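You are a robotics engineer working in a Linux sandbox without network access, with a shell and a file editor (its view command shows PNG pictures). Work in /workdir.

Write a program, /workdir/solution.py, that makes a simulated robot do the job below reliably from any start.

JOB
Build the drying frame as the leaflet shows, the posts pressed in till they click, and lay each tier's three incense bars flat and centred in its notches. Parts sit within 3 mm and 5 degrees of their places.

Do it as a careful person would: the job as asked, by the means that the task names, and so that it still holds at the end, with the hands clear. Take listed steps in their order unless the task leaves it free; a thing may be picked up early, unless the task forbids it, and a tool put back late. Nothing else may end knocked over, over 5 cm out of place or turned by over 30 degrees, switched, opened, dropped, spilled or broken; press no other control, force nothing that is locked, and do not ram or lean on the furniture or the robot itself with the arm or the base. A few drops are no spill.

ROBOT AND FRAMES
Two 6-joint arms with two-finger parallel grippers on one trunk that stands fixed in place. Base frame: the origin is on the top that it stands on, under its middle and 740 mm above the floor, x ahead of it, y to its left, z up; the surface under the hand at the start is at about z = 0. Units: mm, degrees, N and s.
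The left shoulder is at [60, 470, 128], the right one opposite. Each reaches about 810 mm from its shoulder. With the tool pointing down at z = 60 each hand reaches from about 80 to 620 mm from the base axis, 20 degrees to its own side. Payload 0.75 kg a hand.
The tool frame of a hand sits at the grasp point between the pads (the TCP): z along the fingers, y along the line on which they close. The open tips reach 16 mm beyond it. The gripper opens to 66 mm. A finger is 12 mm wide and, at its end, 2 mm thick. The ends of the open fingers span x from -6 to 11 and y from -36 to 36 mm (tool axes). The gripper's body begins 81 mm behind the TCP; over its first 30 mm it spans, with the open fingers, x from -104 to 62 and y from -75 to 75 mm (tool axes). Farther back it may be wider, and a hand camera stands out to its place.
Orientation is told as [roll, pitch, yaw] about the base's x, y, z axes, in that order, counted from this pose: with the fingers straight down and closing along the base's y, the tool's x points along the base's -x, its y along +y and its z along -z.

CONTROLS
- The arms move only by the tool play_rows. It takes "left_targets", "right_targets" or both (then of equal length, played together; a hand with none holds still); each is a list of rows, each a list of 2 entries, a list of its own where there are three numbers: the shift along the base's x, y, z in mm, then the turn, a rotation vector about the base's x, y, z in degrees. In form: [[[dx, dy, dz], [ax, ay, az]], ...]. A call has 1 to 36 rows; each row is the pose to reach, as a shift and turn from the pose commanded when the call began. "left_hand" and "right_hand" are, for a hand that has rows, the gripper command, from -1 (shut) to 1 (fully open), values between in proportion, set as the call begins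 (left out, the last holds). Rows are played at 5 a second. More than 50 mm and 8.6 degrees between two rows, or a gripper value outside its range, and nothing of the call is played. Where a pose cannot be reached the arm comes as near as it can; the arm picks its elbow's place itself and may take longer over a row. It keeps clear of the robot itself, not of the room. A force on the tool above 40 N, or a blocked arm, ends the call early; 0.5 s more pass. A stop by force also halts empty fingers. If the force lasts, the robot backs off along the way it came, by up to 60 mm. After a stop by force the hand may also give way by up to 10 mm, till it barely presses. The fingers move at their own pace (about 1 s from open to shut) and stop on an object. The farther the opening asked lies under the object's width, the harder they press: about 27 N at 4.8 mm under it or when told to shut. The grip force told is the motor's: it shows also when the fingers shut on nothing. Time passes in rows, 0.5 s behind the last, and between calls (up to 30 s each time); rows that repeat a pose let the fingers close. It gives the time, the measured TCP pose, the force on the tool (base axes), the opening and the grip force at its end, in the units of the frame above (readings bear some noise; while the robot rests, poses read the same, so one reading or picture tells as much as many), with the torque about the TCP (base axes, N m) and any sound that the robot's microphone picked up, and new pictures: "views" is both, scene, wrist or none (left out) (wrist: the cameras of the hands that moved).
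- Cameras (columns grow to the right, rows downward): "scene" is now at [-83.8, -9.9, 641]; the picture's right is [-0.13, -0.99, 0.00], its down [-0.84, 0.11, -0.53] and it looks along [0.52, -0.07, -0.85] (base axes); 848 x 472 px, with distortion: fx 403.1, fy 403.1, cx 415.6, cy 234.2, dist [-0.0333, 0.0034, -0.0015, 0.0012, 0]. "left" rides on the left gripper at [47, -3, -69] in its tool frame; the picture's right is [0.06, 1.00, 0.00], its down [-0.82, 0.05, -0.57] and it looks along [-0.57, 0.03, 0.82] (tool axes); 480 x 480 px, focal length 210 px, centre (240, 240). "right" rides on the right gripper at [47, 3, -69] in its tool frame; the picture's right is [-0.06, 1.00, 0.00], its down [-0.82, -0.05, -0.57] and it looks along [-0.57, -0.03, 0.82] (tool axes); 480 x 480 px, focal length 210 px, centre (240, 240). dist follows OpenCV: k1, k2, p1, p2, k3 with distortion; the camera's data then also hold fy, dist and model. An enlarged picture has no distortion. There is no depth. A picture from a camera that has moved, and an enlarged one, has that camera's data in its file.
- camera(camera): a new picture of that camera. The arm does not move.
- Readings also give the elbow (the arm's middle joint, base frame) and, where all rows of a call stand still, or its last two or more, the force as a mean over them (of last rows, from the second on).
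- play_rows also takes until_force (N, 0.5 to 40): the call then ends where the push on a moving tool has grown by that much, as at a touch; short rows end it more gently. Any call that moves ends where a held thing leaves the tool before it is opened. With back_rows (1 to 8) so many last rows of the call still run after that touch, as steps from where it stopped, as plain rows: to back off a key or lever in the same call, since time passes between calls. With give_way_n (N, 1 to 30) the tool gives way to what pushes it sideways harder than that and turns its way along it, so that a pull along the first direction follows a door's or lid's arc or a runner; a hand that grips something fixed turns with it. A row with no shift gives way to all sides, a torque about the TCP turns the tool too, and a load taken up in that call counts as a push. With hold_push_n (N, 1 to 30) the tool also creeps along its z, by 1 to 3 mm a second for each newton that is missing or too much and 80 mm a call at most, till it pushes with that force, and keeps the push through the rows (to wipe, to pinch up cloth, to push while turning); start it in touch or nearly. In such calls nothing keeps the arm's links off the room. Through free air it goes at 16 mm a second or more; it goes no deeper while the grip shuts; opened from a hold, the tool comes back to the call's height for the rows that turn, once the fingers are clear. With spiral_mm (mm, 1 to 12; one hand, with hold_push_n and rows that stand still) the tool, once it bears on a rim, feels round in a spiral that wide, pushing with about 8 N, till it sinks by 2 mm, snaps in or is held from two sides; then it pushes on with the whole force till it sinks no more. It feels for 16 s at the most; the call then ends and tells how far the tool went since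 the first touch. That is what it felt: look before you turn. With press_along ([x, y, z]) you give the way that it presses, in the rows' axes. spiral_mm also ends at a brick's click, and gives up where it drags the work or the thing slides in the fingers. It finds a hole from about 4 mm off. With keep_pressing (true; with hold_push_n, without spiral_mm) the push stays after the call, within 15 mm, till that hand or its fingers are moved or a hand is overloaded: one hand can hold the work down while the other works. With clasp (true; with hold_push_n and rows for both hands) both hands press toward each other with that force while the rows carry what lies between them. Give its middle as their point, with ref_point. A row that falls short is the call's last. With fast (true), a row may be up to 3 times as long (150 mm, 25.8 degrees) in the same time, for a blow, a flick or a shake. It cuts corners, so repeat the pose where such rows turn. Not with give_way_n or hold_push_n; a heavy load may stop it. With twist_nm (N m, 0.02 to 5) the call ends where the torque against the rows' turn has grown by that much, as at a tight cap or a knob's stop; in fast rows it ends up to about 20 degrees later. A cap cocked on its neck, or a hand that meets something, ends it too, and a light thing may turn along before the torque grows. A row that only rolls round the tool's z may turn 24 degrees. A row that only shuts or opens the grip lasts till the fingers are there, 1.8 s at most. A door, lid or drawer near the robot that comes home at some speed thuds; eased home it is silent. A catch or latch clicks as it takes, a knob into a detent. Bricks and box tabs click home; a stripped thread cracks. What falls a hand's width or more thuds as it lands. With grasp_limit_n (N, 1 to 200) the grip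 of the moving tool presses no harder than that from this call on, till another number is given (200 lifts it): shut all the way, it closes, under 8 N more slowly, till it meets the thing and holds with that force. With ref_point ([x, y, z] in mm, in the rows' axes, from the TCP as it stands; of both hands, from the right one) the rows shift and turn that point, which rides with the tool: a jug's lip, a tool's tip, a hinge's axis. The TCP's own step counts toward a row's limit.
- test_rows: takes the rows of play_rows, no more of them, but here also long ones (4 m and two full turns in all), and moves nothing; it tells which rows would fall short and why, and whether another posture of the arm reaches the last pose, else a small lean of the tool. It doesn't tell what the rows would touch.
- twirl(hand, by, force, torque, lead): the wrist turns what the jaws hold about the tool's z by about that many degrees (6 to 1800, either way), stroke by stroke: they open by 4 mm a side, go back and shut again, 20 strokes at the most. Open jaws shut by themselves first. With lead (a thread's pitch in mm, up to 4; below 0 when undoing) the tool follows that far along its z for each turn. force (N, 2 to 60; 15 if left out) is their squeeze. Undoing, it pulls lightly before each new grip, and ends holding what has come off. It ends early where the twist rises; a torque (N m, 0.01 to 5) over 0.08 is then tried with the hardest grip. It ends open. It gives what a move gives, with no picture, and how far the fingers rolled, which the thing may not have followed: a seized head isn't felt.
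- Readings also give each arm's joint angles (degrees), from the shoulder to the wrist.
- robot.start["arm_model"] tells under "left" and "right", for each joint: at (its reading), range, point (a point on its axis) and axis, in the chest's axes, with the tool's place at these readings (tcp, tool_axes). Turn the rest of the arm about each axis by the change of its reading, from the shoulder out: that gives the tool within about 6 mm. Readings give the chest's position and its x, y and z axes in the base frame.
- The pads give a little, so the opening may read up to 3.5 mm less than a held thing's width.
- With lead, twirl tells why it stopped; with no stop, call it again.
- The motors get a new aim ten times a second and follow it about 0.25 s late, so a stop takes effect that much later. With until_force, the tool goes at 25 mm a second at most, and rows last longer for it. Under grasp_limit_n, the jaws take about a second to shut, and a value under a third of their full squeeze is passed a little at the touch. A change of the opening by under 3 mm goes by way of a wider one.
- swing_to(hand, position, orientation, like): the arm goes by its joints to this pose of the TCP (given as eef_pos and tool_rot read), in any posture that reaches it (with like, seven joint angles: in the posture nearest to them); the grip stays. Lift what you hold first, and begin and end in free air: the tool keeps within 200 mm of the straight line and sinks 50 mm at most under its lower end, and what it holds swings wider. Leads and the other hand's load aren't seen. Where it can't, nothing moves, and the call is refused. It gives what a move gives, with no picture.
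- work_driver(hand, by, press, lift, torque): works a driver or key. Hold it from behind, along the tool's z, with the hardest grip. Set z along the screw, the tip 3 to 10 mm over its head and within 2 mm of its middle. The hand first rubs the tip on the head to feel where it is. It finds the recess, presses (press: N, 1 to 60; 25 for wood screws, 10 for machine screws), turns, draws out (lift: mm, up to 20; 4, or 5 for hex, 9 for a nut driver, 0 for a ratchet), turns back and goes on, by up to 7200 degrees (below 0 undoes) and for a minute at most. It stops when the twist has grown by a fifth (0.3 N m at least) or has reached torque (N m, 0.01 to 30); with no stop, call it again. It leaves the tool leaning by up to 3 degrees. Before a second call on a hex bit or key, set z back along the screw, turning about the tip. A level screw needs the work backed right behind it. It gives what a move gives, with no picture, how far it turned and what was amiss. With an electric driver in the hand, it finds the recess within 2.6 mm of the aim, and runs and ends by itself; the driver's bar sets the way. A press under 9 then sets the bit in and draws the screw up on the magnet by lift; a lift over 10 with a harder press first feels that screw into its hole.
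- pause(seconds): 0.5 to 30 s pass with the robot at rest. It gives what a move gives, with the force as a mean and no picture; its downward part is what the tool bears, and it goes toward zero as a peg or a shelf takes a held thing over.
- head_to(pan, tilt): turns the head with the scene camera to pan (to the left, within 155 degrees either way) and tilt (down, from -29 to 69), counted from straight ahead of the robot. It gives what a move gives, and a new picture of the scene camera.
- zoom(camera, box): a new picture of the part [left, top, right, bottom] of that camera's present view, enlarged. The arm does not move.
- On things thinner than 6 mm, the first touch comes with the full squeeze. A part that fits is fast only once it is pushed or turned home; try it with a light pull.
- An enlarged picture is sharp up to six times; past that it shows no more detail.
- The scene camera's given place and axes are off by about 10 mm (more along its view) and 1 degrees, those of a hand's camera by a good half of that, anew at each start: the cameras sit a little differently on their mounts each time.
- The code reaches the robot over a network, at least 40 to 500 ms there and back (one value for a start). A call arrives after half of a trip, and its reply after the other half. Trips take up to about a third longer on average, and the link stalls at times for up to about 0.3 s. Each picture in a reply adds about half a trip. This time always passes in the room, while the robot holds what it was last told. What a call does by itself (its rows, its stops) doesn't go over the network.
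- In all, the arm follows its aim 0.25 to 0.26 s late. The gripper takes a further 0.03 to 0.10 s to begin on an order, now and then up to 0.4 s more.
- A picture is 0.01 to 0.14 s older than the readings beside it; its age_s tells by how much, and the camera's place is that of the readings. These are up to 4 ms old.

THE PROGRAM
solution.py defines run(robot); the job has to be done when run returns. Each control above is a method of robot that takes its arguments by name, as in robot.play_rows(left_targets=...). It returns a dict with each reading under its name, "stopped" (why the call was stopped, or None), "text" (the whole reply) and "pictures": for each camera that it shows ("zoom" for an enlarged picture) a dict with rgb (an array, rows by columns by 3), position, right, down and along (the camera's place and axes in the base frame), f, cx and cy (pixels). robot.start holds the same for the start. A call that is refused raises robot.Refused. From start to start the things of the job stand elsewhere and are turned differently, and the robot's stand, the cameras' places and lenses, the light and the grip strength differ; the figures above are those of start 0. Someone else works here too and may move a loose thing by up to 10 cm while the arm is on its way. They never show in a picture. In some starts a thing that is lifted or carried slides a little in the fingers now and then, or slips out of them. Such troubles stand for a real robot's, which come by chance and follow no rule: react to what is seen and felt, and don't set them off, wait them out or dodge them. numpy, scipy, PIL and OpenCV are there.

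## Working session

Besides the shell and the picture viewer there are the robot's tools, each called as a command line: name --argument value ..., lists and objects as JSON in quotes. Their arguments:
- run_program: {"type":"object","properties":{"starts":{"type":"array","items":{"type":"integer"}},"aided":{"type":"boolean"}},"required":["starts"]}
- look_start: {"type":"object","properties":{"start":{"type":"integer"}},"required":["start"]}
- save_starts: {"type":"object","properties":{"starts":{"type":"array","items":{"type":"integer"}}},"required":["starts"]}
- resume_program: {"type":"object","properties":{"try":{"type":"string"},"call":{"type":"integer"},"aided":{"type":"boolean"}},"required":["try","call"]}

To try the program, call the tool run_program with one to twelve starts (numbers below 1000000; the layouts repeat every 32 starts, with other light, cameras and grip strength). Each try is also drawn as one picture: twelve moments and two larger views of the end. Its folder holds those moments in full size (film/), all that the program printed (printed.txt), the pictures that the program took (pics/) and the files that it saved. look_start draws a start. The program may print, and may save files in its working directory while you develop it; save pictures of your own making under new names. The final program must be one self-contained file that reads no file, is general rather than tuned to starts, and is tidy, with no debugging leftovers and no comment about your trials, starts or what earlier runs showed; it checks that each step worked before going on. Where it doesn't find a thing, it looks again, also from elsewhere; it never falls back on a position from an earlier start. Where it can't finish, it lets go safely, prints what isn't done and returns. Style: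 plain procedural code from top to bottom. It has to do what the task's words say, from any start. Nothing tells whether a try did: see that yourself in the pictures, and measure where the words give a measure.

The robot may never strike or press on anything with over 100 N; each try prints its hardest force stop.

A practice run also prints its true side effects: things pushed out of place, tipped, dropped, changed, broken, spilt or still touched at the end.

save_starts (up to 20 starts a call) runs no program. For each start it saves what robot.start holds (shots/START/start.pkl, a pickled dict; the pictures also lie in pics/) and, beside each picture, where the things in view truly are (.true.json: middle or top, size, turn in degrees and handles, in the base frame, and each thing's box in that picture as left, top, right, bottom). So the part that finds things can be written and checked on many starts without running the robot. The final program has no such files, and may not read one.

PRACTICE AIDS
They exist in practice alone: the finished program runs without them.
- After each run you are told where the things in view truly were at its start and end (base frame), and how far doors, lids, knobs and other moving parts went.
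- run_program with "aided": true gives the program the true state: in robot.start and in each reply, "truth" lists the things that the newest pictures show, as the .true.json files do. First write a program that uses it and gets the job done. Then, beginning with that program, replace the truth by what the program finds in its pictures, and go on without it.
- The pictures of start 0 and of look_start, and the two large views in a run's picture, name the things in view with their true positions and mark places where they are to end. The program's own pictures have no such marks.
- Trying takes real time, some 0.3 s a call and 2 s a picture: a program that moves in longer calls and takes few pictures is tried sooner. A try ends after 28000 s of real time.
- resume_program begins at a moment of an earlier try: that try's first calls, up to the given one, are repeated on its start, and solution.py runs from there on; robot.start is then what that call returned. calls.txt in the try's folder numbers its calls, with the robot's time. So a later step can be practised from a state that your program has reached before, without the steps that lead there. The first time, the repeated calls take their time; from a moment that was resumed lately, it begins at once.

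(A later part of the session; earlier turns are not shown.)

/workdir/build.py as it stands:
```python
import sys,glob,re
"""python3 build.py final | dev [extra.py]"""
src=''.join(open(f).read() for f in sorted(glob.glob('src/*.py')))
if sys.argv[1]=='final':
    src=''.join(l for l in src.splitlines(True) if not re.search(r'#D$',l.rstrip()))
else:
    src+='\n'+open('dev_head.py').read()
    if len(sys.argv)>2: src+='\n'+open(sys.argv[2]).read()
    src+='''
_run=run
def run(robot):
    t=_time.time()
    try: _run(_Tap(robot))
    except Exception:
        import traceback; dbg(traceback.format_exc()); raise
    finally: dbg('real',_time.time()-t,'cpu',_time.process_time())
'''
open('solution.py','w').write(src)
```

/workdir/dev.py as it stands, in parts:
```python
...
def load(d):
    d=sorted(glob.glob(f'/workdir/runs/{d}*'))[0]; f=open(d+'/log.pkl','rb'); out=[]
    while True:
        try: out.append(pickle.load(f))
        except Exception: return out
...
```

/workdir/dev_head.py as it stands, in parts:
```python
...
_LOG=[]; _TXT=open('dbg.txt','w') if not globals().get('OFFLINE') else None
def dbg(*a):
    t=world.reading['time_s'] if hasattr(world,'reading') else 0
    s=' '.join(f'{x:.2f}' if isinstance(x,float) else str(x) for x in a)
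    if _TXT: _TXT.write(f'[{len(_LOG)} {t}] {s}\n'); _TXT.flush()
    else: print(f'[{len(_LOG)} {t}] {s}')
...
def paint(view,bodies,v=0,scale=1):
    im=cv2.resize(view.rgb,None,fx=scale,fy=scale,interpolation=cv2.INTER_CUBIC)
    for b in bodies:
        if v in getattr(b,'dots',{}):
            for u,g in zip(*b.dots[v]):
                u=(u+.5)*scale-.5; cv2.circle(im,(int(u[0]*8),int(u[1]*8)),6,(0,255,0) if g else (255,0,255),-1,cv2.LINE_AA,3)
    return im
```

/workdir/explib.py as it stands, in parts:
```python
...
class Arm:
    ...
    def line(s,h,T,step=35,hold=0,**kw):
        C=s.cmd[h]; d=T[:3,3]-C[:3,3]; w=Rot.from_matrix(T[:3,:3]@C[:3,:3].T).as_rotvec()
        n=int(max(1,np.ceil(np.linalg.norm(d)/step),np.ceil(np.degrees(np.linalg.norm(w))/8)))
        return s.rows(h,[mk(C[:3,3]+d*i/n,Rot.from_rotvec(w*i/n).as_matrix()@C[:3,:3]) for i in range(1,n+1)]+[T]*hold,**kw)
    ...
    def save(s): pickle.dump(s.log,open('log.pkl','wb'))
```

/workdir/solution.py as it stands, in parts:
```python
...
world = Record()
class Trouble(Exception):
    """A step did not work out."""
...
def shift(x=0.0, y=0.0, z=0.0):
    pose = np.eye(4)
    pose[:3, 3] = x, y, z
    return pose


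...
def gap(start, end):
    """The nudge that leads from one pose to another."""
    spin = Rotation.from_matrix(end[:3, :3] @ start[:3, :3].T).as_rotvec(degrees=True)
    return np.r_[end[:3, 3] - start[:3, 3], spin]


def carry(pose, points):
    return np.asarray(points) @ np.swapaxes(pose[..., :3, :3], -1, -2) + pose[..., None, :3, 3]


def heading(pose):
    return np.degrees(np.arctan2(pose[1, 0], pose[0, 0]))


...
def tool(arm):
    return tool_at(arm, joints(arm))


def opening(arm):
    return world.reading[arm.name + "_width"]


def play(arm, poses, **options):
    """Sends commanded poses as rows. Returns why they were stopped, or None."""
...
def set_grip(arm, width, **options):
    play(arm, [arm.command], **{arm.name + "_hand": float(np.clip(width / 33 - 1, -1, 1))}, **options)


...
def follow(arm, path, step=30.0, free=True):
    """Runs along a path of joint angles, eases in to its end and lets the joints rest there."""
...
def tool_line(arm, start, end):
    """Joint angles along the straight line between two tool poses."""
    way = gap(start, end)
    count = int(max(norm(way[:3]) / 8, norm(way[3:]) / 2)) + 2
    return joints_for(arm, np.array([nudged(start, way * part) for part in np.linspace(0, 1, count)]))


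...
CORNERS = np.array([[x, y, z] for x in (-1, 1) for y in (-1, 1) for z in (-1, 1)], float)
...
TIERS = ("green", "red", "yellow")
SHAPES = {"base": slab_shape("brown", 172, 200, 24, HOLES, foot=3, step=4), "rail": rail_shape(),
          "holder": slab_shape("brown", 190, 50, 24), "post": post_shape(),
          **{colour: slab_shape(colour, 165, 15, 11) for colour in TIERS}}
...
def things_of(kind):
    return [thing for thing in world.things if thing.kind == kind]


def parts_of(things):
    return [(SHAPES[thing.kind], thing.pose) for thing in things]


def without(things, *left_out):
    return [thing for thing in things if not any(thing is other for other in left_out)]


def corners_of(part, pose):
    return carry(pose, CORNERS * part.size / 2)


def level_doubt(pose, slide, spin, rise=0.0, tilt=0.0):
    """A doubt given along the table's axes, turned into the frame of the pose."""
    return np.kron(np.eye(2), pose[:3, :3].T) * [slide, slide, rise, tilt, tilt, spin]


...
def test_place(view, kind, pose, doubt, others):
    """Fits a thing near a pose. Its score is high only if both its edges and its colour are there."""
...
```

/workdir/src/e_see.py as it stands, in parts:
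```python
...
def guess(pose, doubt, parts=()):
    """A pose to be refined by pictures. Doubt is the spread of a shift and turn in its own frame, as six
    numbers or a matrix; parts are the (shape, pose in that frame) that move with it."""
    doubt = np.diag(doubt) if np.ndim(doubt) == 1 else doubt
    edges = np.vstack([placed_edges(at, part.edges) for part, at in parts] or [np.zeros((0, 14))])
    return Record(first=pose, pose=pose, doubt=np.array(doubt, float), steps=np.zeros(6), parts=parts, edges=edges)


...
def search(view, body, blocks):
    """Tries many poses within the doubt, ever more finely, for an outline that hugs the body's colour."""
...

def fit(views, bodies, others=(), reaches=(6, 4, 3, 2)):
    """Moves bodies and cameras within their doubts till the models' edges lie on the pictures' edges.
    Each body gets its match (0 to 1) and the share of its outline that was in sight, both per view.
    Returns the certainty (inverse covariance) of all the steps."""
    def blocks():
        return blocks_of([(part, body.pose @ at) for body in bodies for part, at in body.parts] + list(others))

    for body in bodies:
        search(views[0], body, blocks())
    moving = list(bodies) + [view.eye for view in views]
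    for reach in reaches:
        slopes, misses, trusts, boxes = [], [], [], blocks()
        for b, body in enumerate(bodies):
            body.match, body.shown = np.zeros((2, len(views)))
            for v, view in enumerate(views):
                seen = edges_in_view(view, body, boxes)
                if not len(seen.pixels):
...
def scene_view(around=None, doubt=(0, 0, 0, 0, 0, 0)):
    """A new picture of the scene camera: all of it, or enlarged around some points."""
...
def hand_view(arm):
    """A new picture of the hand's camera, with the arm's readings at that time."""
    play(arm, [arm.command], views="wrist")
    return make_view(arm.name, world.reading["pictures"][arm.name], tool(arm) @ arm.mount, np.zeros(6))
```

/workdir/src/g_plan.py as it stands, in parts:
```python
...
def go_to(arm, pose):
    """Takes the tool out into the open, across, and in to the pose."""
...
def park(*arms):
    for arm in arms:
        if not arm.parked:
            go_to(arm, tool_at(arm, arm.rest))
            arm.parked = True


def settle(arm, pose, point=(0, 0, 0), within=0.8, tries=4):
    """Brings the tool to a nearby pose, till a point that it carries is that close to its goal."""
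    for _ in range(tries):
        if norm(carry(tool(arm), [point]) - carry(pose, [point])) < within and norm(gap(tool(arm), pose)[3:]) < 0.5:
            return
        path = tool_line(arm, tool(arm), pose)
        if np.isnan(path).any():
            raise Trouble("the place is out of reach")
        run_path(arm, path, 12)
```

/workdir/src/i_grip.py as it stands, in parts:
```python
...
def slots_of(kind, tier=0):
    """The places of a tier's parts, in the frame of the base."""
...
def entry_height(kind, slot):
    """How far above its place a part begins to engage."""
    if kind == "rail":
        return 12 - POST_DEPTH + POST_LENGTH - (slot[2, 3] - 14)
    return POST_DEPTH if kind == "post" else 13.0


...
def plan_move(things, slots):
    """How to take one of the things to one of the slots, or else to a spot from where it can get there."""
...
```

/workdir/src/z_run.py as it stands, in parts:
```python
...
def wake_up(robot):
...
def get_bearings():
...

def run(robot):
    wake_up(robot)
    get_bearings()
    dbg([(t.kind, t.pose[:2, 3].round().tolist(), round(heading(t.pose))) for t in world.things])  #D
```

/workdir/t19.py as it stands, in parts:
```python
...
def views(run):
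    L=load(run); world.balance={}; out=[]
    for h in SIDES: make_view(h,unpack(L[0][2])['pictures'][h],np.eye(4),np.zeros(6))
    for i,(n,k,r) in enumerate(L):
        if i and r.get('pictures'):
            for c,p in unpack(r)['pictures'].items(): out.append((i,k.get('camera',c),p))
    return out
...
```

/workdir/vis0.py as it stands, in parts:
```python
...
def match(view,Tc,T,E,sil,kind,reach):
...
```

```bash
cd /workdir && python3 - <<'E'
p='src/e_see.py'; s=open(p).read()
s=s.replace("def fit(views, bodies, others=(), reaches=(6, 4, 3, 2)):","def fit(views, bodies, others=(), sought=None, reaches=(6, 4, 3, 2)):")
s=s.replace("    for body in bodies:\n        search(views[0], body, blocks())","    for body in bodies if sought is None else sought:\n        search(views[0], body, blocks())")
open(p,'w').write(s)
p='src/g_plan.py'; s=open(p).read()
s=s[:s.index("def settle")]+'''def go_straight(arm, pose, step=12.0, free=True):
    """Moves the tool along a straight line. Returns by how much the pads miss their goal."""
    path = tool_line(arm, tool(arm), pose)
    if np.isnan(path).any():
        raise Trouble("the place is out of reach")
    stopped = follow(arm, path, step, free)
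    if stopped:
        raise Trouble(f"the {arm.name} arm was stopped: {stopped}")
    return (carry(tool(arm), [PAD]) - carry(pose, [PAD]))[0]


def settle(arm, pose, points, within):
    """Brings the tool to a nearby pose, till the points that it carries are that close to their goals."""
    for _ in range(5):
        miss = carry(tool(arm), points) - carry(pose, points)
        dbg("settle", gap(pose, tool(arm)))  #D
        if norm(miss * [1, 1, 0.5], axis=1).max() < within:
            return
        go_straight(arm, pose)


'''
open(p,'w').write(s)
E
cat > src/j_hands.py <<'E'
# ---------------------------------------------------------------- picking and placing

def frame_things():
    return [world.base] + [thing for thing in world.things if thing.slot is not None]


def frame_parts():
    """The frame as far as it is built, in the frame of its base. The bars are too lumpy to go by."""
    return [(SHAPES[thing.kind], inv(world.base.pose) @ thing.pose) for thing in frame_things() if thing.kind not in TIERS]


def look_at(arm, thing):
    """Measures with the hand's camera where a thing lies. Returns how far it is from where it was thought."""
    standing = thing.kind == "post"
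    doubt = level_doubt(thing.pose, 5, 0 if standing else 3, 0.5 if thing.kind != "rail" else 1.5, 1.5 if standing else 0.3)
    view = hand_view(arm)
    body = test_place(view, thing.kind, thing.pose, doubt, without(world.things, thing))
    dbg("look", thing.kind, gap(thing.pose, body.pose), body.match, body.shown, body.score, body.in_sight)  #D
    snap("look", [view], [body])  #D
    if body.score < 0.4:
        raise Trouble(f"the {thing.kind} is not where it was")
    moved, thing.pose = norm(body.pose[:3, 3] - thing.pose[:3, 3]), body.pose
    return moved


def held_guess(arm):
    return guess(tool(arm) @ shift(*PAD), [4, 0.7, 3, 1.2, 4, 1.2], [(SHAPES[arm.load.kind], shift(*-PAD) @ arm.in_hand)])


def take_in(arm, held):
    arm.in_hand = inv(tool(arm)) @ held.pose @ held.parts[0][1]


def holds_load(arm):
    return abs(opening(arm) + 1 - SHAPES[arm.load.kind].size[1]) < 3.5


def pick(plan):
    arm, thing = plan.arm, plan.thing
    thing.pose = plan.pose
    set_grip(arm, plan.width)
    go_to(arm, shift(z=HOVER) @ thing.pose @ plan.grip)
    if look_at(arm, thing) > 6:
        go_straight(arm, shift(z=HOVER) @ thing.pose @ plan.grip)
        look_at(arm, thing)
    target = thing.pose @ plan.grip
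    top = corners_of(SHAPES[thing.kind], thing.pose)[:, 2].max()
    settle(arm, shift(z=top + 5 - carry(target, TIP_CORNERS)[:, 2].min()) @ target, [PAD], 1.2)
    miss = go_straight(arm, target, 8, free=False)
    dbg("down", miss)  #D
    if norm(miss) > 4.5:
        raise Trouble(f"the fingers do not get down to the {thing.kind}")
    set_grip(arm, 0, grasp_limit_n=12 if thing.kind in TIERS else 200)
    play(arm, [arm.command] * 3)
    arm.load, arm.in_hand = thing, inv(plan.grip)
    dbg("shut", opening(arm), world.reading[arm.name + "_finger_force"], gap(target, tool(arm)))  #D
    if not holds_load(arm):
        arm.load = None
        raise Trouble(f"the fingers missed the {thing.kind}")
    go_straight(arm, shift(z=28) @ tool(arm), 8, free=False)
    view, held = hand_view(arm), held_guess(arm)
    fit([view], [held], parts_of(without(world.things, thing)))
    dbg("held", held.doubt @ held.steps, held.match, held.shown, opening(arm))  #D
    snap("held", [view], [held])  #D
    take_in(arm, held)


def aim(arm, slot):
    """Measures how the part sits in the hand and where the frame is, as this arm reckons places.
    Returns the tool pose that puts the part in its slot."""
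    part, others = SHAPES[arm.load.kind], parts_of([each for each in without(world.things, arm.load) if each.kind in TIERS])
    hand, held = hand_view(arm), held_guess(arm)
    frame = guess(world.base.pose, [2.5, 2.5, 2, 0.4, 0.4, 0.6], frame_parts())
    fit([hand], [frame, held], others)
    scene = scene_view(np.vstack([corners_of(SHAPES["base"], world.base.pose), corners_of(part, tool(arm) @ arm.in_hand)]),
                       [4, 4, 4, 0.3, 0.3, 0.5])
    fit([scene], [guess(frame.pose, np.zeros(6), frame.parts)], others + [(part, tool(arm) @ arm.in_hand)])
    fit([scene, hand], [frame, held], others, sought=[])
    dbg("aim frame", frame.doubt @ frame.steps, frame.match, frame.shown, "held", held.doubt @ held.steps, held.match, held.shown)  #D
    snap("aim", [scene, hand], [frame, held])  #D
    if frame.match.min() < 0.5:
        raise Trouble("the frame is not where it was")
    take_in(arm, held)
    return frame.pose @ slot @ inv(arm.in_hand)


def ends_of(arm):
    """The two ends of the held part, in the tool frame."""
    return carry(arm.in_hand, np.outer([-0.45, 0.45], [SHAPES[arm.load.kind].size[0], 0, 0]))


def let_go(arm):
    thing = arm.load
    thing.pose = tool(arm) @ arm.in_hand
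    set_grip(arm, SHAPES[thing.kind].size[1] + 8)
    play(arm, [arm.command] * 2)
    arm.load = None


def press_home(arm, goal):
    for depth in range(4, 60, 3):
        miss = go_straight(arm, shift(z=POST_DEPTH - depth) @ goal, 5, free=False)
        dbg("press", depth, gap(goal, tool(arm)), world.reading[arm.name + "_force"], world.reading["text"][-0:][:0])  #D
        if "click" in world.reading["text"]:
            return
    raise Trouble("the post does not click")


def place(arm, slot):
    thing = arm.load
    entry = entry_height(thing.kind, slot)
    go_to(arm, shift(z=entry + 15) @ world.base.pose @ slot @ inv(arm.in_hand))
    for _ in range(3):
        goal = aim(arm, slot)
        above = shift(z=entry + 7) @ goal
        far = norm(carry(above, ends_of(arm)) - carry(tool(arm), ends_of(arm)), axis=1).max() > 3
        settle(arm, above, ends_of(arm), 1.2)
        if not far:
            break
    if thing.kind == "post":
        press_home(arm, goal)
    else:
        miss = go_straight(arm, shift(z=entry - 9) @ goal, 5, free=False)
        dbg("entered", miss, world.reading[arm.name + "_force"])  #D
        if miss[2] > 3.5:
            raise Trouble(f"the {thing.kind} does not go in")
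        miss = go_straight(arm, shift(z=-1) @ goal, 10, free=False)
        dbg("seated", miss, world.reading[arm.name + "_force"])  #D
        if miss[2] > 4:
            raise Trouble(f"the {thing.kind} sticks")
    let_go(arm)
    thing.slot, thing.pose = slot, world.base.pose @ slot


def lay_down(arm, spot):
    goal = spot @ inv(arm.in_hand)
    go_to(arm, shift(z=25) @ goal)
    go_straight(arm, shift(z=-1.5) @ goal, 6, free=False)
    thing = arm.load
    let_go(arm)
    thing.pose = spot


def check_placed(thing):
    view = scene_view(corners_of(SHAPES["base"], shift(z=30) @ world.base.pose) + CORNERS * [0, 0, 50], [2, 2, 2, 0.2, 0.2, 0.2])
    slot, thing.slot = thing.slot, None
    frame = guess(world.base.pose, np.zeros(6), frame_parts())
    thing.slot = slot
    body = guess(thing.pose, level_doubt(thing.pose, *{"post": (0.2, 0, 5, 1), "rail": (0.3, 0.3, 3, 0.5)}.get(thing.kind, (3, 1, 0.2, 0.2))),
                 [(SHAPES[thing.kind], np.eye(4))])
    fit([view], [frame, body], parts_of([each for each in without(world.things, thing) if each.kind in TIERS]))
    dbg("placed", thing.kind, gap(thing.pose, body.pose), body.match, body.shown, frame.match)  #D
    snap("placed", [view], [frame, body])  #D


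E
python3 - <<'E'
p='/workdir/src/z_run.py'; s=open(p).read()
s=s[:s.index("def run(robot)")]+'''def fill(kind, tier):
    """Brings parts of a kind to all the slots of their tier."""
    while True:
        checkpoint(kind, tier)  #D
        slots = [slot for slot in slots_of(kind, tier)
                 if not any(norm(slot[:3, 3] - thing.slot[:3, 3]) < 1 for thing in frame_things()[1:])]
        if not slots:
            return
        plan = plan_move([thing for thing in things_of(kind) if thing.slot is None], slots[:1] if kind == "post" else slots)
        dbg("plan", kind, plan.arm.name, plan.cost, plan.pose[:3, 3], plan.grip[:3, 3], plan.grip[:3, 2], plan.width, plan.in_frame, plan.goal[:3, 3])  #D
        pick(plan)
        if plan.in_frame:
            place(plan.arm, plan.goal)
        else:
            lay_down(plan.arm, plan.goal)
        park(plan.arm)
        if plan.in_frame:
            check_placed(plan.thing)


def run(robot):
    if not resumed(robot):  #D
        wake_up(robot)
        get_bearings()
    dbg([(t.kind, t.pose[:2, 3].round().tolist(), round(heading(t.pose))) for t in world.things])  #D
    fill("post", 0)
    for tier, colour in enumerate(TIERS):
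        fill("rail", tier)
        fill(colour, tier)
'''
open(p,'w').write(s)
E
cat >> dev_head.py <<'E'
def snap(name,views,bodies):
    if globals().get('OFFLINE'): SNAPS.extend(paint(v,bodies,i,1) for i,v in enumerate(views)); return
    for i,v in enumerate(views): cv2.imwrite(f'v{len(_LOG):04d}_{name}{i}.jpg',paint(v,bodies,i,1)[...,::-1],[cv2.IMWRITE_JPEG_QUALITY,92])
SNAPS=[]
def checkpoint(*a):
    if globals().get('OFFLINE'): return
    d={k:v for k,v in world.__dict__.items() if k not in('robot','shots','reading')}
    d['scene']=Record(**{k:v for k,v in world.scene.__dict__.items() if k in('eye','f','centre','size')})
    _pickle.dump(d,open(f'w{len(_LOG):04d}.pkl','wb'))
def resumed(robot):
    if not globals().get('RESUME'): return False
    world.__dict__.update(_pickle.load(open(RESUME,'rb'))); world.robot=robot; world.reading=robot.start
    _LOG.extend([0]*int(RESUME[-8:-4])); world.reading=robot.pause(seconds=0.5); return True
E
sed -i 's/for depth in range(4, 60, 3)/for depth in range(4, 50, 3)/' src/j_hands.py
python3 build.py dev && python3 -c "import ast;ast.parse(open('solution.py').read())"
```

```text
(no output)
```

run_program --starts '[4,13,17]'

```text
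start 4: the program crashed; ended at 249 s after 90 calls; force stops 0; side effects: dryer post2 is still touched; picture: runs/010_start4/film.png
truly, at the start (base frame, mm): drying frame base middle [416.0, -33.0, 12.0], turned -87.0 degrees; notched rail middle [419.0, 108.0, 14.0], turned 0.0 degrees; notched rail middle [381.0, -186.0, 14.0], turned -2.0 degrees; fresh pine bar middle [65.0, 154.0, 6.0], turned -58.0 degrees; fresh pine bar middle [223.0, 164.0, 6.0], turned -73.0 degrees; fresh pine bar middle [289.0, 149.0, 6.0], turned -91.0 degrees; notched rail middle [410.0, 152.0, 14.0], turned 0.0 degrees; notched rail middle [110.0, -178.0, 14.0], turned 66.0 degrees; fresh rose bar middle [155.0, 7.0, 6.0], turned -83.0 degrees; fresh rose bar middle [245.0, -54.0, 6.0], turned -91.0 degrees; fresh rose bar middle [276.0, -32.0, 6.0], turned -90.0 degrees; notched rail middle [416.0, 208.0, 14.0], turned 178.0 degrees; notched rail middle [414.0, -274.0, 14.0], turned -172.0 degrees; fresh sandalwood bar middle [193.0, -267.0, 6.0], turned -102.0 degrees; fresh sandalwood bar middle [294.0, -352.0, 6.0], turned -82.0 degrees; fresh sandalwood bar middle [473.0, -387.0, 6.0], turned -177.0 degrees
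truly, at the end (base frame, mm): drying frame base middle [419.0, -37.0, 12.0], turned -87.0 degrees; notched rail middle [419.0, 108.0, 14.0], turned 0.0 degrees; notched rail middle [381.0, -186.0, 14.0], turned -2.0 degrees; fresh pine bar middle [65.0, 154.0, 6.0], turned -58.0 degrees; fresh pine bar middle [223.0, 164.0, 6.0], turned -73.0 degrees; fresh pine bar middle [289.0, 149.0, 6.0], turned -91.0 degrees; notched rail middle [410.0, 152.0, 14.0], turned 0.0 degrees; notched rail middle [110.0, -178.0, 14.0], turned 66.0 degrees; fresh rose bar middle [155.0, 7.0, 6.0], turned -83.0 degrees; fresh rose bar middle [245.0, -54.0, 6.0], turned -91.0 degrees; fresh rose bar middle [276.0, -32.0, 6.0], turned -90.0 degrees; notched rail middle [416.0, 208.0, 14.0], turned 178.0 degrees; notched rail middle [414.0, -274.0, 14.0], turned -172.0 degrees; fresh sandalwood bar middle [193.0, -267.0, 6.0], turned -102.0 degrees; fresh sandalwood bar middle [294.0, -352.0, 6.0], turned -82.0 degrees; fresh sandalwood bar middle [473.0, -387.0, 6.0], turned -177.0 degrees
Traceback (most recent call last):
  File "solution.py", line 1448, in run
    try: _run(_Tap(robot))
         ~~~~^^^^^^^^^^^^^
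  File "solution.py", line 1394, in run
    fill("post", 0)
    ~~~~^^^^^^^^^^^
  File "solution.py", line 1381, in fill
    place(plan.arm, plan.goal)
    ~~~~~^^^^^^^^^^^^^^^^^^^^^
  File "solution.py", line 1302, in place
    press_home(arm, goal)
    ~~~~~~~~~~^^^^^^^^^^^
  File "solution.py", line 1287, in press_home
    raise Trouble("the post does not click")
<run_path>.Trouble: the post does not click

start 13: the program crashed; ended at 186 s after 65 calls; force stops 0; side effects: dryer post1 is still touched; picture: runs/010_start13/film.png
truly, at the start (base frame, mm): drying frame base middle [432.0, -72.0, 12.0], turned -90.0 degrees; notched rail middle [567.0, 273.0, 14.0], turned -68.0 degrees; notched rail middle [459.0, -393.0, 14.0], turned -13.0 degrees; fresh pine bar middle [431.0, 81.0, 6.0], turned 8.0 degrees; fresh pine bar middle [181.0, 156.0, 6.0], turned -103.0 degrees; fresh pine bar middle [424.0, 367.0, 6.0], turned 163.0 degrees; notched rail middle [353.0, 148.0, 14.0], turned 4.0 degrees; notched rail middle [432.0, -222.0, 14.0], turned -8.0 degrees; fresh rose bar middle [192.0, -74.0, 6.0], turned -91.0 degrees; fresh rose bar middle [119.0, -135.0, 6.0], turned 101.0 degrees; fresh rose bar middle [302.0, -19.0, 6.0], turned -94.0 degrees; notched rail middle [396.0, 209.0, 14.0], turned 0.0 degrees; notched rail middle [421.0, -297.0, 14.0], turned 167.0 degrees; fresh sandalwood bar middle [252.0, -374.0, 6.0], turned 89.0 degrees; fresh sandalwood bar middle [255.0, -47.0, 6.0], turned -84.0 degrees; fresh sandalwood bar middle [314.0, -288.0, 6.0], turned -95.0 degrees
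truly, at the end (base frame, mm): drying frame base middle [432.0, -72.0, 12.0], turned -90.0 degrees; notched rail middle [567.0, 273.0, 14.0], turned -68.0 degrees; notched rail middle [459.0, -393.0, 14.0], turned -13.0 degrees; fresh pine bar middle [431.0, 81.0, 6.0], turned 8.0 degrees; fresh pine bar middle [181.0, 156.0, 6.0], turned -103.0 degrees; fresh pine bar middle [424.0, 367.0, 6.0], turned 163.0 degrees; notched rail middle [353.0, 148.0, 14.0], turned 4.0 degrees; notched rail middle [432.0, -222.0, 14.0], turned -8.0 degrees; fresh rose bar middle [192.0, -74.0, 6.0], turned -91.0 degrees; fresh rose bar middle [119.0, -135.0, 6.0], turned 101.0 degrees; fresh rose bar middle [302.0, -19.0, 6.0], turned -94.0 degrees; notched rail middle [396.0, 209.0, 14.0], turned 0.0 degrees; notched rail middle [421.0, -297.0, 14.0], turned 167.0 degrees; fresh sandalwood bar middle [252.0, -374.0, 6.0], turned 89.0 degrees; fresh sandalwood bar middle [255.0, -47.0, 6.0], turned -84.0 degrees; fresh sandalwood bar middle [314.0, -288.0, 6.0], turned -95.0 degrees
Traceback (most recent call last):
  File "solution.py", line 1448, in run
    try: _run(_Tap(robot))
         ~~~~^^^^^^^^^^^^^
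  File "solution.py", line 1394, in run
    fill("post", 0)
    ~~~~^^^^^^^^^^^
  File "solution.py", line 1381, in fill
    place(plan.arm, plan.goal)
    ~~~~~^^^^^^^^^^^^^^^^^^^^^
  File "solution.py", line 1295, in place
    goal = aim(arm, slot)
  File "solution.py", line 1263, in aim
    raise Trouble("the frame is not where it was")
<run_path>.Trouble: the frame is not where it was

start 17: the program crashed; ended at 247 s after 87 calls; force stops 0; side effects: dryer post1 is still touched; picture: runs/010_start17/film.png
truly, at the start (base frame, mm): drying frame base middle [379.0, 2.0, 12.0], turned -88.0 degrees; notched rail middle [254.0, 137.0, 14.0], turned -174.0 degrees; notched rail middle [375.0, -136.0, 14.0], turned 2.0 degrees; fresh pine bar middle [85.0, 152.0, 6.0], turned -93.0 degrees; fresh pine bar middle [371.0, 234.0, 6.0], turned -20.0 degrees; fresh pine bar middle [146.0, 215.0, 6.0], turned -84.0 degrees; notched rail middle [16.0, 172.0, 14.0], turned 71.0 degrees; notched rail middle [358.0, -211.0, 14.0], turned 2.0 degrees; fresh rose bar middle [137.0, 30.0, 6.0], turned -85.0 degrees; fresh rose bar middle [188.0, -15.0, 6.0], turned -88.0 degrees; fresh rose bar middle [238.0, 21.0, 6.0], turned -97.0 degrees; notched rail middle [295.0, 451.0, 14.0], turned 1.0 degrees; notched rail middle [349.0, -333.0, 14.0], turned -55.0 degrees; fresh sandalwood bar middle [0.0, -136.0, 6.0], turned -50.0 degrees; fresh sandalwood bar middle [152.0, -208.0, 6.0], turned -101.0 degrees; fresh sandalwood bar middle [222.0, -190.0, 6.0], turned -90.0 degrees
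truly, at the end (base frame, mm): drying frame base middle [382.0, -1.0, 12.0], turned -89.0 degrees; notched rail middle [254.0, 137.0, 14.0], turned -174.0 degrees; notched rail middle [375.0, -136.0, 14.0], turned 2.0 degrees; fresh pine bar middle [85.0, 152.0, 6.0], turned -93.0 degrees; fresh pine bar middle [371.0, 234.0, 6.0], turned -20.0 degrees; fresh pine bar middle [146.0, 215.0, 6.0], turned -84.0 degrees; notched rail middle [16.0, 172.0, 14.0], turned 71.0 degrees; notched rail middle [358.0, -211.0, 14.0], turned 2.0 degrees; fresh rose bar middle [137.0, 30.0, 6.0], turned -85.0 degrees; fresh rose bar middle [188.0, -15.0, 6.0], turned -88.0 degrees; fresh rose bar middle [238.0, 21.0, 6.0], turned -97.0 degrees; notched rail middle [295.0, 451.0, 14.0], turned 1.0 degrees; notched rail middle [349.0, -333.0, 14.0], turned -55.0 degrees; fresh sandalwood bar middle [0.0, -136.0, 6.0], turned -50.0 degrees; fresh sandalwood bar middle [152.0, -208.0, 6.0], turned -101.0 degrees; fresh sandalwood bar middle [222.0, -190.0, 6.0], turned -90.0 degrees
Traceback (most recent call last):
  File "solution.py", line 1448, in run
    try: _run(_Tap(robot))
         ~~~~^^^^^^^^^^^^^
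  File "solution.py", line 1394, in run
    fill("post", 0)
    ~~~~^^^^^^^^^^^
  File "solution.py", line 1381, in fill
    place(plan.arm, plan.goal)
    ~~~~~^^^^^^^^^^^^^^^^^^^^^
  File "solution.py", line 1302, in place
    press_home(arm, goal)
    ~~~~~~~~~~^^^^^^^^^^^
  File "solution.py", line 1287, in press_home
    raise Trouble("the post does not click")
<run_path>.Trouble: the post does not click
```

```bash
cd /workdir; for s in 4 17 13; do echo == $s; sed -n '/plan/,$p' runs/010_start$s/dbg.txt | grep -v -e '^ ' -e Traceback | cut -c1-190; done; ls runs/010_start4/*.jpg
```

```text
== 4
[52 146.4] plan post left 1.87 [360.98 303.26  62.98] [ 46.01   0.   -10.96] [-0.71  0.    0.71] 36.00 True [ 63. -60.  48.]
[55 167.3] look post [ 0.42 -0.19 -0.03 -0.02 -0.95  0.  ] [1.] [79.] 1.00 0.88
[55 167.3] settle [-0.22 -0.24 16.09  0.56  1.08  0.03]
[56 170.1] settle [ 0.44  0.48  0.77 -0.07  0.04  0.1 ]
[57 172.8] down [-0.46 -0.65 -1.47]
[59 175.3] shut 10.40 25.10 [ 0.14 -0.25 -0.9   0.35  0.1  -0.28]
[61 178.8] held [ 0.93  0.16 -0.22  0.17 -0.59  0.14] [0.85] [54.] 10.40
[65 192.6] aim frame [-2.06 -0.09 -0.16  0.    0.02  0.05] [0.97 0.86] [194.  29.] held [-0.26  0.03  0.18 -0.15  0.02 -0.06] [0.94 1.  ] [84. 57.]
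[65 192.6] settle [ 4.49  0.97 13.3  -0.6  -0.39  0.25]
[66 195.7] settle [ 1.4   0.96  1.41 -0.3  -0.02  0.02]
[67 197.4] settle [-0.54 -0.34  0.41 -0.08  0.04  0.01]
[69 198.2] aim frame [-1.32  0.12 -0.43  0.02 -0.02  0.06] [0.98 0.53] [193.  45.] held [ 0.15 -0.05 -0.4  -0.01  0.05  0.05] [0.83 0.98] [84. 58.]
[69 198.2] settle [-1.26 -0.33  1.   -0.12  0.03 -0.05]
[70 201.1] settle [ 0.37  1.07  2.83  0.14 -0.06 -0.03]
[71 202.9] settle [-0.24 -1.18 -0.18 -0.11  0.02 -0.04]
[72 204.6] settle [ 0.55  0.65 -4.09  0.16 -0.    0.06]
[73 206.4] settle [-0.05  0.52 -5.89  0.14  0.15  0.21]
[75 210.6] press 4 [ 0.72  0.61 13.18 -0.04  0.07  0.16] [1.5, -1.6, -0.3] 
[76 212.6] press 7 [ 0.41  0.45 11.78  0.   -0.05 -0.03] [1.2, -1.5, 1.4] 
[77 214.7] press 10 [-0.06  0.26  9.45  0.05 -0.18 -0.23] [-1.2, 0.2, 0.9] 
[78 216.8] press 13 [-0.13  0.14  6.95  0.12 -0.29 -0.19] [-1.7, 1.5, 0.2] 
[79 218.9] press 16 [ 1.02  0.34  5.38 -0.16 -0.09  0.15] [0.9, -1.4, 1.4] 
[80 221.2] press 19 [ 0.94 -1.18  4.97 -0.66 -0.49 -0.05] [0.7, -0.1, 2.2] 
[81 223.4] press 22 [ 1.06 -1.    4.16 -0.72 -0.46  0.14] [0.0, 0.7, 4.6] 
[82 225.9] press 25 [ 1.08 -1.18  4.19 -0.77 -0.67  0.02] [-2.0, 1.8, 3.4] 
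[83 228.3] press 28 [ 1.49 -2.02  3.99 -1.18 -0.81  0.21] [-2.4, 1.1, 4.9] 
[84 231.0] press 31 [ 1.67 -2.39  3.91 -1.4  -0.98 -0.05] [-0.3, 1.4, 7.6] 
[85 233.8] press 34 [ 2.11 -2.67  3.72 -1.74 -1.02  0.32] [-1.7, 1.5, 8.9] 
[86 236.6] press 37 [ 2.52 -3.24  3.55 -2.11 -1.35  0.44] [-1.5, 1.8, 7.6] 
[87 239.6] press 40 [ 2.37 -2.97  3.55 -2.27 -1.39  0.06] [-1.0, 1.3, 8.9] 
[88 242.7] press 43 [ 2.67 -3.63  3.36 -2.68 -1.52  0.36] [-1.7, 2.7, 9.3] 
[89 245.9] press 46 [ 3.15 -4.7   3.18 -2.84 -1.7   0.22] [-2.3, 2.6, 10.8] 
[90 249.2] press 49 [ 3.68 -5.34  2.68 -2.92 -1.82  0.38] [-0.6, 2.1, 12.1] 
<run_path>.Trouble: the post does not click

[90 249.2] real 275.47 cpu 32.27
== 17
[51 144.9] plan post left 0.78 [410.3  346.94  62.99] [48.64  0.   -9.03] [-0.87  0.    0.5 ] 36.00 True [ 63. -60.  48.]
[54 165.6] look post [-3.34  1.02 -0.01 -0.12 -0.24  0.  ] [0.91] [22.] 0.91 0.88
[54 165.6] settle [ 3.59 -0.34 16.68  0.5   0.45  0.28]
[55 168.2] settle [-0.29 -1.24 -0.46 -0.08  0.03  0.11]
[56 169.9] settle [ 0.6  -1.3   1.26 -0.16 -0.47  0.  ]
[57 171.7] settle [-0.28 -0.29 -0.83  0.21  0.06  0.15]
[58 174.3] down [0.31 0.25 0.34]
[60 176.9] shut 10.80 22.90 [ 0.23  0.11  0.44 -0.11  0.08  0.06]
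[62 180.6] held [-1.39  0.08  0.74  0.03  0.91  0.02] [1.] [14.] 10.80
[66 194.8] aim frame [ 0.48  1.06 -0.66 -0.13 -0.05  0.08] [1.   0.98] [193.  89.] held [ 0.16  0.01 -0.31 -0.03 -0.59 -0.03] [0.88 0.95] [81. 19.]
[66 194.8] settle [ 1.53 -1.46 13.52 -0.02 -0.29 -0.39]
[67 198.2] settle [ 0.19 -1.16 -6.74  0.2   0.29 -0.32]
[68 200.4] settle [ 0.35 -0.01 -3.07  0.04  0.09  0.15]
[69 202.4] settle [ 0.44 -0.48 -0.28 -0.19 -0.21 -0.11]
[71 203.3] aim frame [ 0.61  0.94 -0.46 -0.12 -0.06  0.08] [0.99 0.99] [193.  89.] held [ 0.28  0.04 -0.39 -0.48 -0.23 -0.3 ] [0.79 0.95] [77. 19.]
[71 203.3] settle [ 0.4  -0.47  0.11 -0.16  0.38 -0.09]
[72 206.9] press 4 [-0.53 -0.04 16.   -0.35 -0.03 -0.26] [1.0, -1.8, 1.4] 
[73 209.0] press 7 [-1.    0.28 15.42 -0.15 -0.09 -0.35] [-3.3, 3.2, -1.0] 
[74 211.4] press 10 [-1.13  0.28 13.2  -0.16  0.1  -0.13] [-4.4, 3.0, -1.1] 
[75 213.8] press 13 [-0.74 -0.21 11.11 -0.33 -0.   -0.05] [-0.1, 1.0, 0.4] 
[76 216.1] press 16 [-0.57 -0.61  9.21 -0.4  -0.06 -0.01] [-0.4, 1.0, -0.4] 
[77 218.4] press 19 [-0.58 -0.17  5.2  -0.48 -0.02 -0.16] [-1.0, 1.6, 3.0] 
[78 220.7] press 22 [-0.24 -0.87  4.99 -0.75 -0.22  0.05] [-1.7, 2.7, 3.6] 
[79 223.3] press 25 [ 0.33 -1.4   4.99 -0.95 -0.53  0.06] [-2.0, 3.4, 3.2] 
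[80 225.8] press 28 [ 0.31 -1.65  4.93 -1.25 -0.64  0.09] [-0.7, 0.2, 4.7] 
[81 228.6] press 31 [ 0.83 -2.69  4.72 -1.71 -0.88 -0.17] [-0.7, 1.5, 6.4] 
[82 231.3] press 34 [ 1.16 -3.03  4.52 -1.87 -0.94 -0.  ] [-1.3, 1.0, 8.4] 
[83 234.3] press 37 [ 1.18 -3.18  4.31 -1.94 -1.03 -0.14] [-2.6, 4.4, 6.7] 
[84 237.4] press 40 [ 1.96 -4.2   4.29 -2.41 -1.23  0.15] [-1.2, 2.1, 10.8] 
[85 240.5] press 43 [ 2.   -4.62  4.05 -2.59 -1.49 -0.02] [-1.1, 1.1, 11.6] 
[86 243.8] press 46 [ 2.08 -5.03  3.66 -3.01 -1.65 -0.1 ] [-2.9, 2.6, 12.8] 
[87 247.2] press 49 [ 2.16 -5.53  3.35 -3.23 -1.69  0.31] [-2.4, 2.0, 11.7] 
<run_path>.Trouble: the post does not click

[87 247.2] real 283.64 cpu 29.84
== 13
[52 138.4] plan post left 3.60 [347.6  275.08  63.  ] [ 42.97   0.   -12.14] [-0.5   0.    0.87] 36.00 True [ 63. -60.  48.]
[55 159.9] look post [ 1.42  0.61 -0.13 -0.17 -0.75  0.  ] [0.96] [78.] 0.96 0.88
[55 159.9] settle [-1.22 -0.66 14.34  0.79  0.92 -0.05]
[56 162.4] settle [ 0.71  0.73 -0.89  0.09  0.04  0.28]
[57 165.1] down [-1.16 -1.8  -1.34]
[59 167.6] shut 10.10 32.80 [-0.72 -1.73 -0.21  0.1  -0.17 -0.19]
[61 171.0] held [ 0.6   0.09  2.16 -0.01 -0.95 -0.04] [0.78] [78.] 10.10
[65 185.4] aim frame [-1.2   0.01 -0.29  0.07  0.01 -0.07] [0.96 0.12] [184.   3.] held [-0.16  0.01 -0.05 -0.03 -0.18  0.07] [0.91 0.99] [86. 88.]
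<run_path>.Trouble: the frame is not where it was

[65 185.4] real 191.97 cpu 31.57
runs/010_start4/v0055_look0.jpg
runs/010_start4/v0061_held0.jpg
runs/010_start4/v0065_aim0.jpg
runs/010_start4/v0065_aim1.jpg
runs/010_start4/v0069_aim0.jpg
runs/010_start4/v0069_aim1.jpg
```

```bash
cd /workdir && cat > v.py <<'E'
import sys,glob
from PIL import Image
cols=int(sys.argv[1]); H=int(sys.argv[2]); fs=[f for a in sys.argv[3:] for f in sorted(glob.glob('/workdir/runs/'+a))]
ims=[Image.open(f).convert('RGB') for f in fs]; ims=[i.resize((i.size[0]*H//i.size[1],H),Image.LANCZOS) for i in ims]
rows=[ims[i:i+cols] for i in range(0,len(ims),cols)]
S=Image.new('RGB',(max(sum(i.size[0] for i in r) for r in rows),H*len(rows)))
for y,r in enumerate(rows):
    x=0
    for i in r: S.paste(i,(x,y*H)); x+=i.size[0]
S.save('/workdir/tmp/a.png'); print([f.split('/')[-1] for f in fs],S.size)
E
python3 v.py 3 420 '010_start4/v0055*' '010_start4/v0069*' '010_start13/v0055*' '010_start13/v0065*'
```

```text
['v0055_look0.jpg', 'v0069_aim0.jpg', 'v0069_aim1.jpg', 'v0055_look0.jpg', 'v0065_aim0.jpg', 'v0065_aim1.jpg'] (1589, 840)
```

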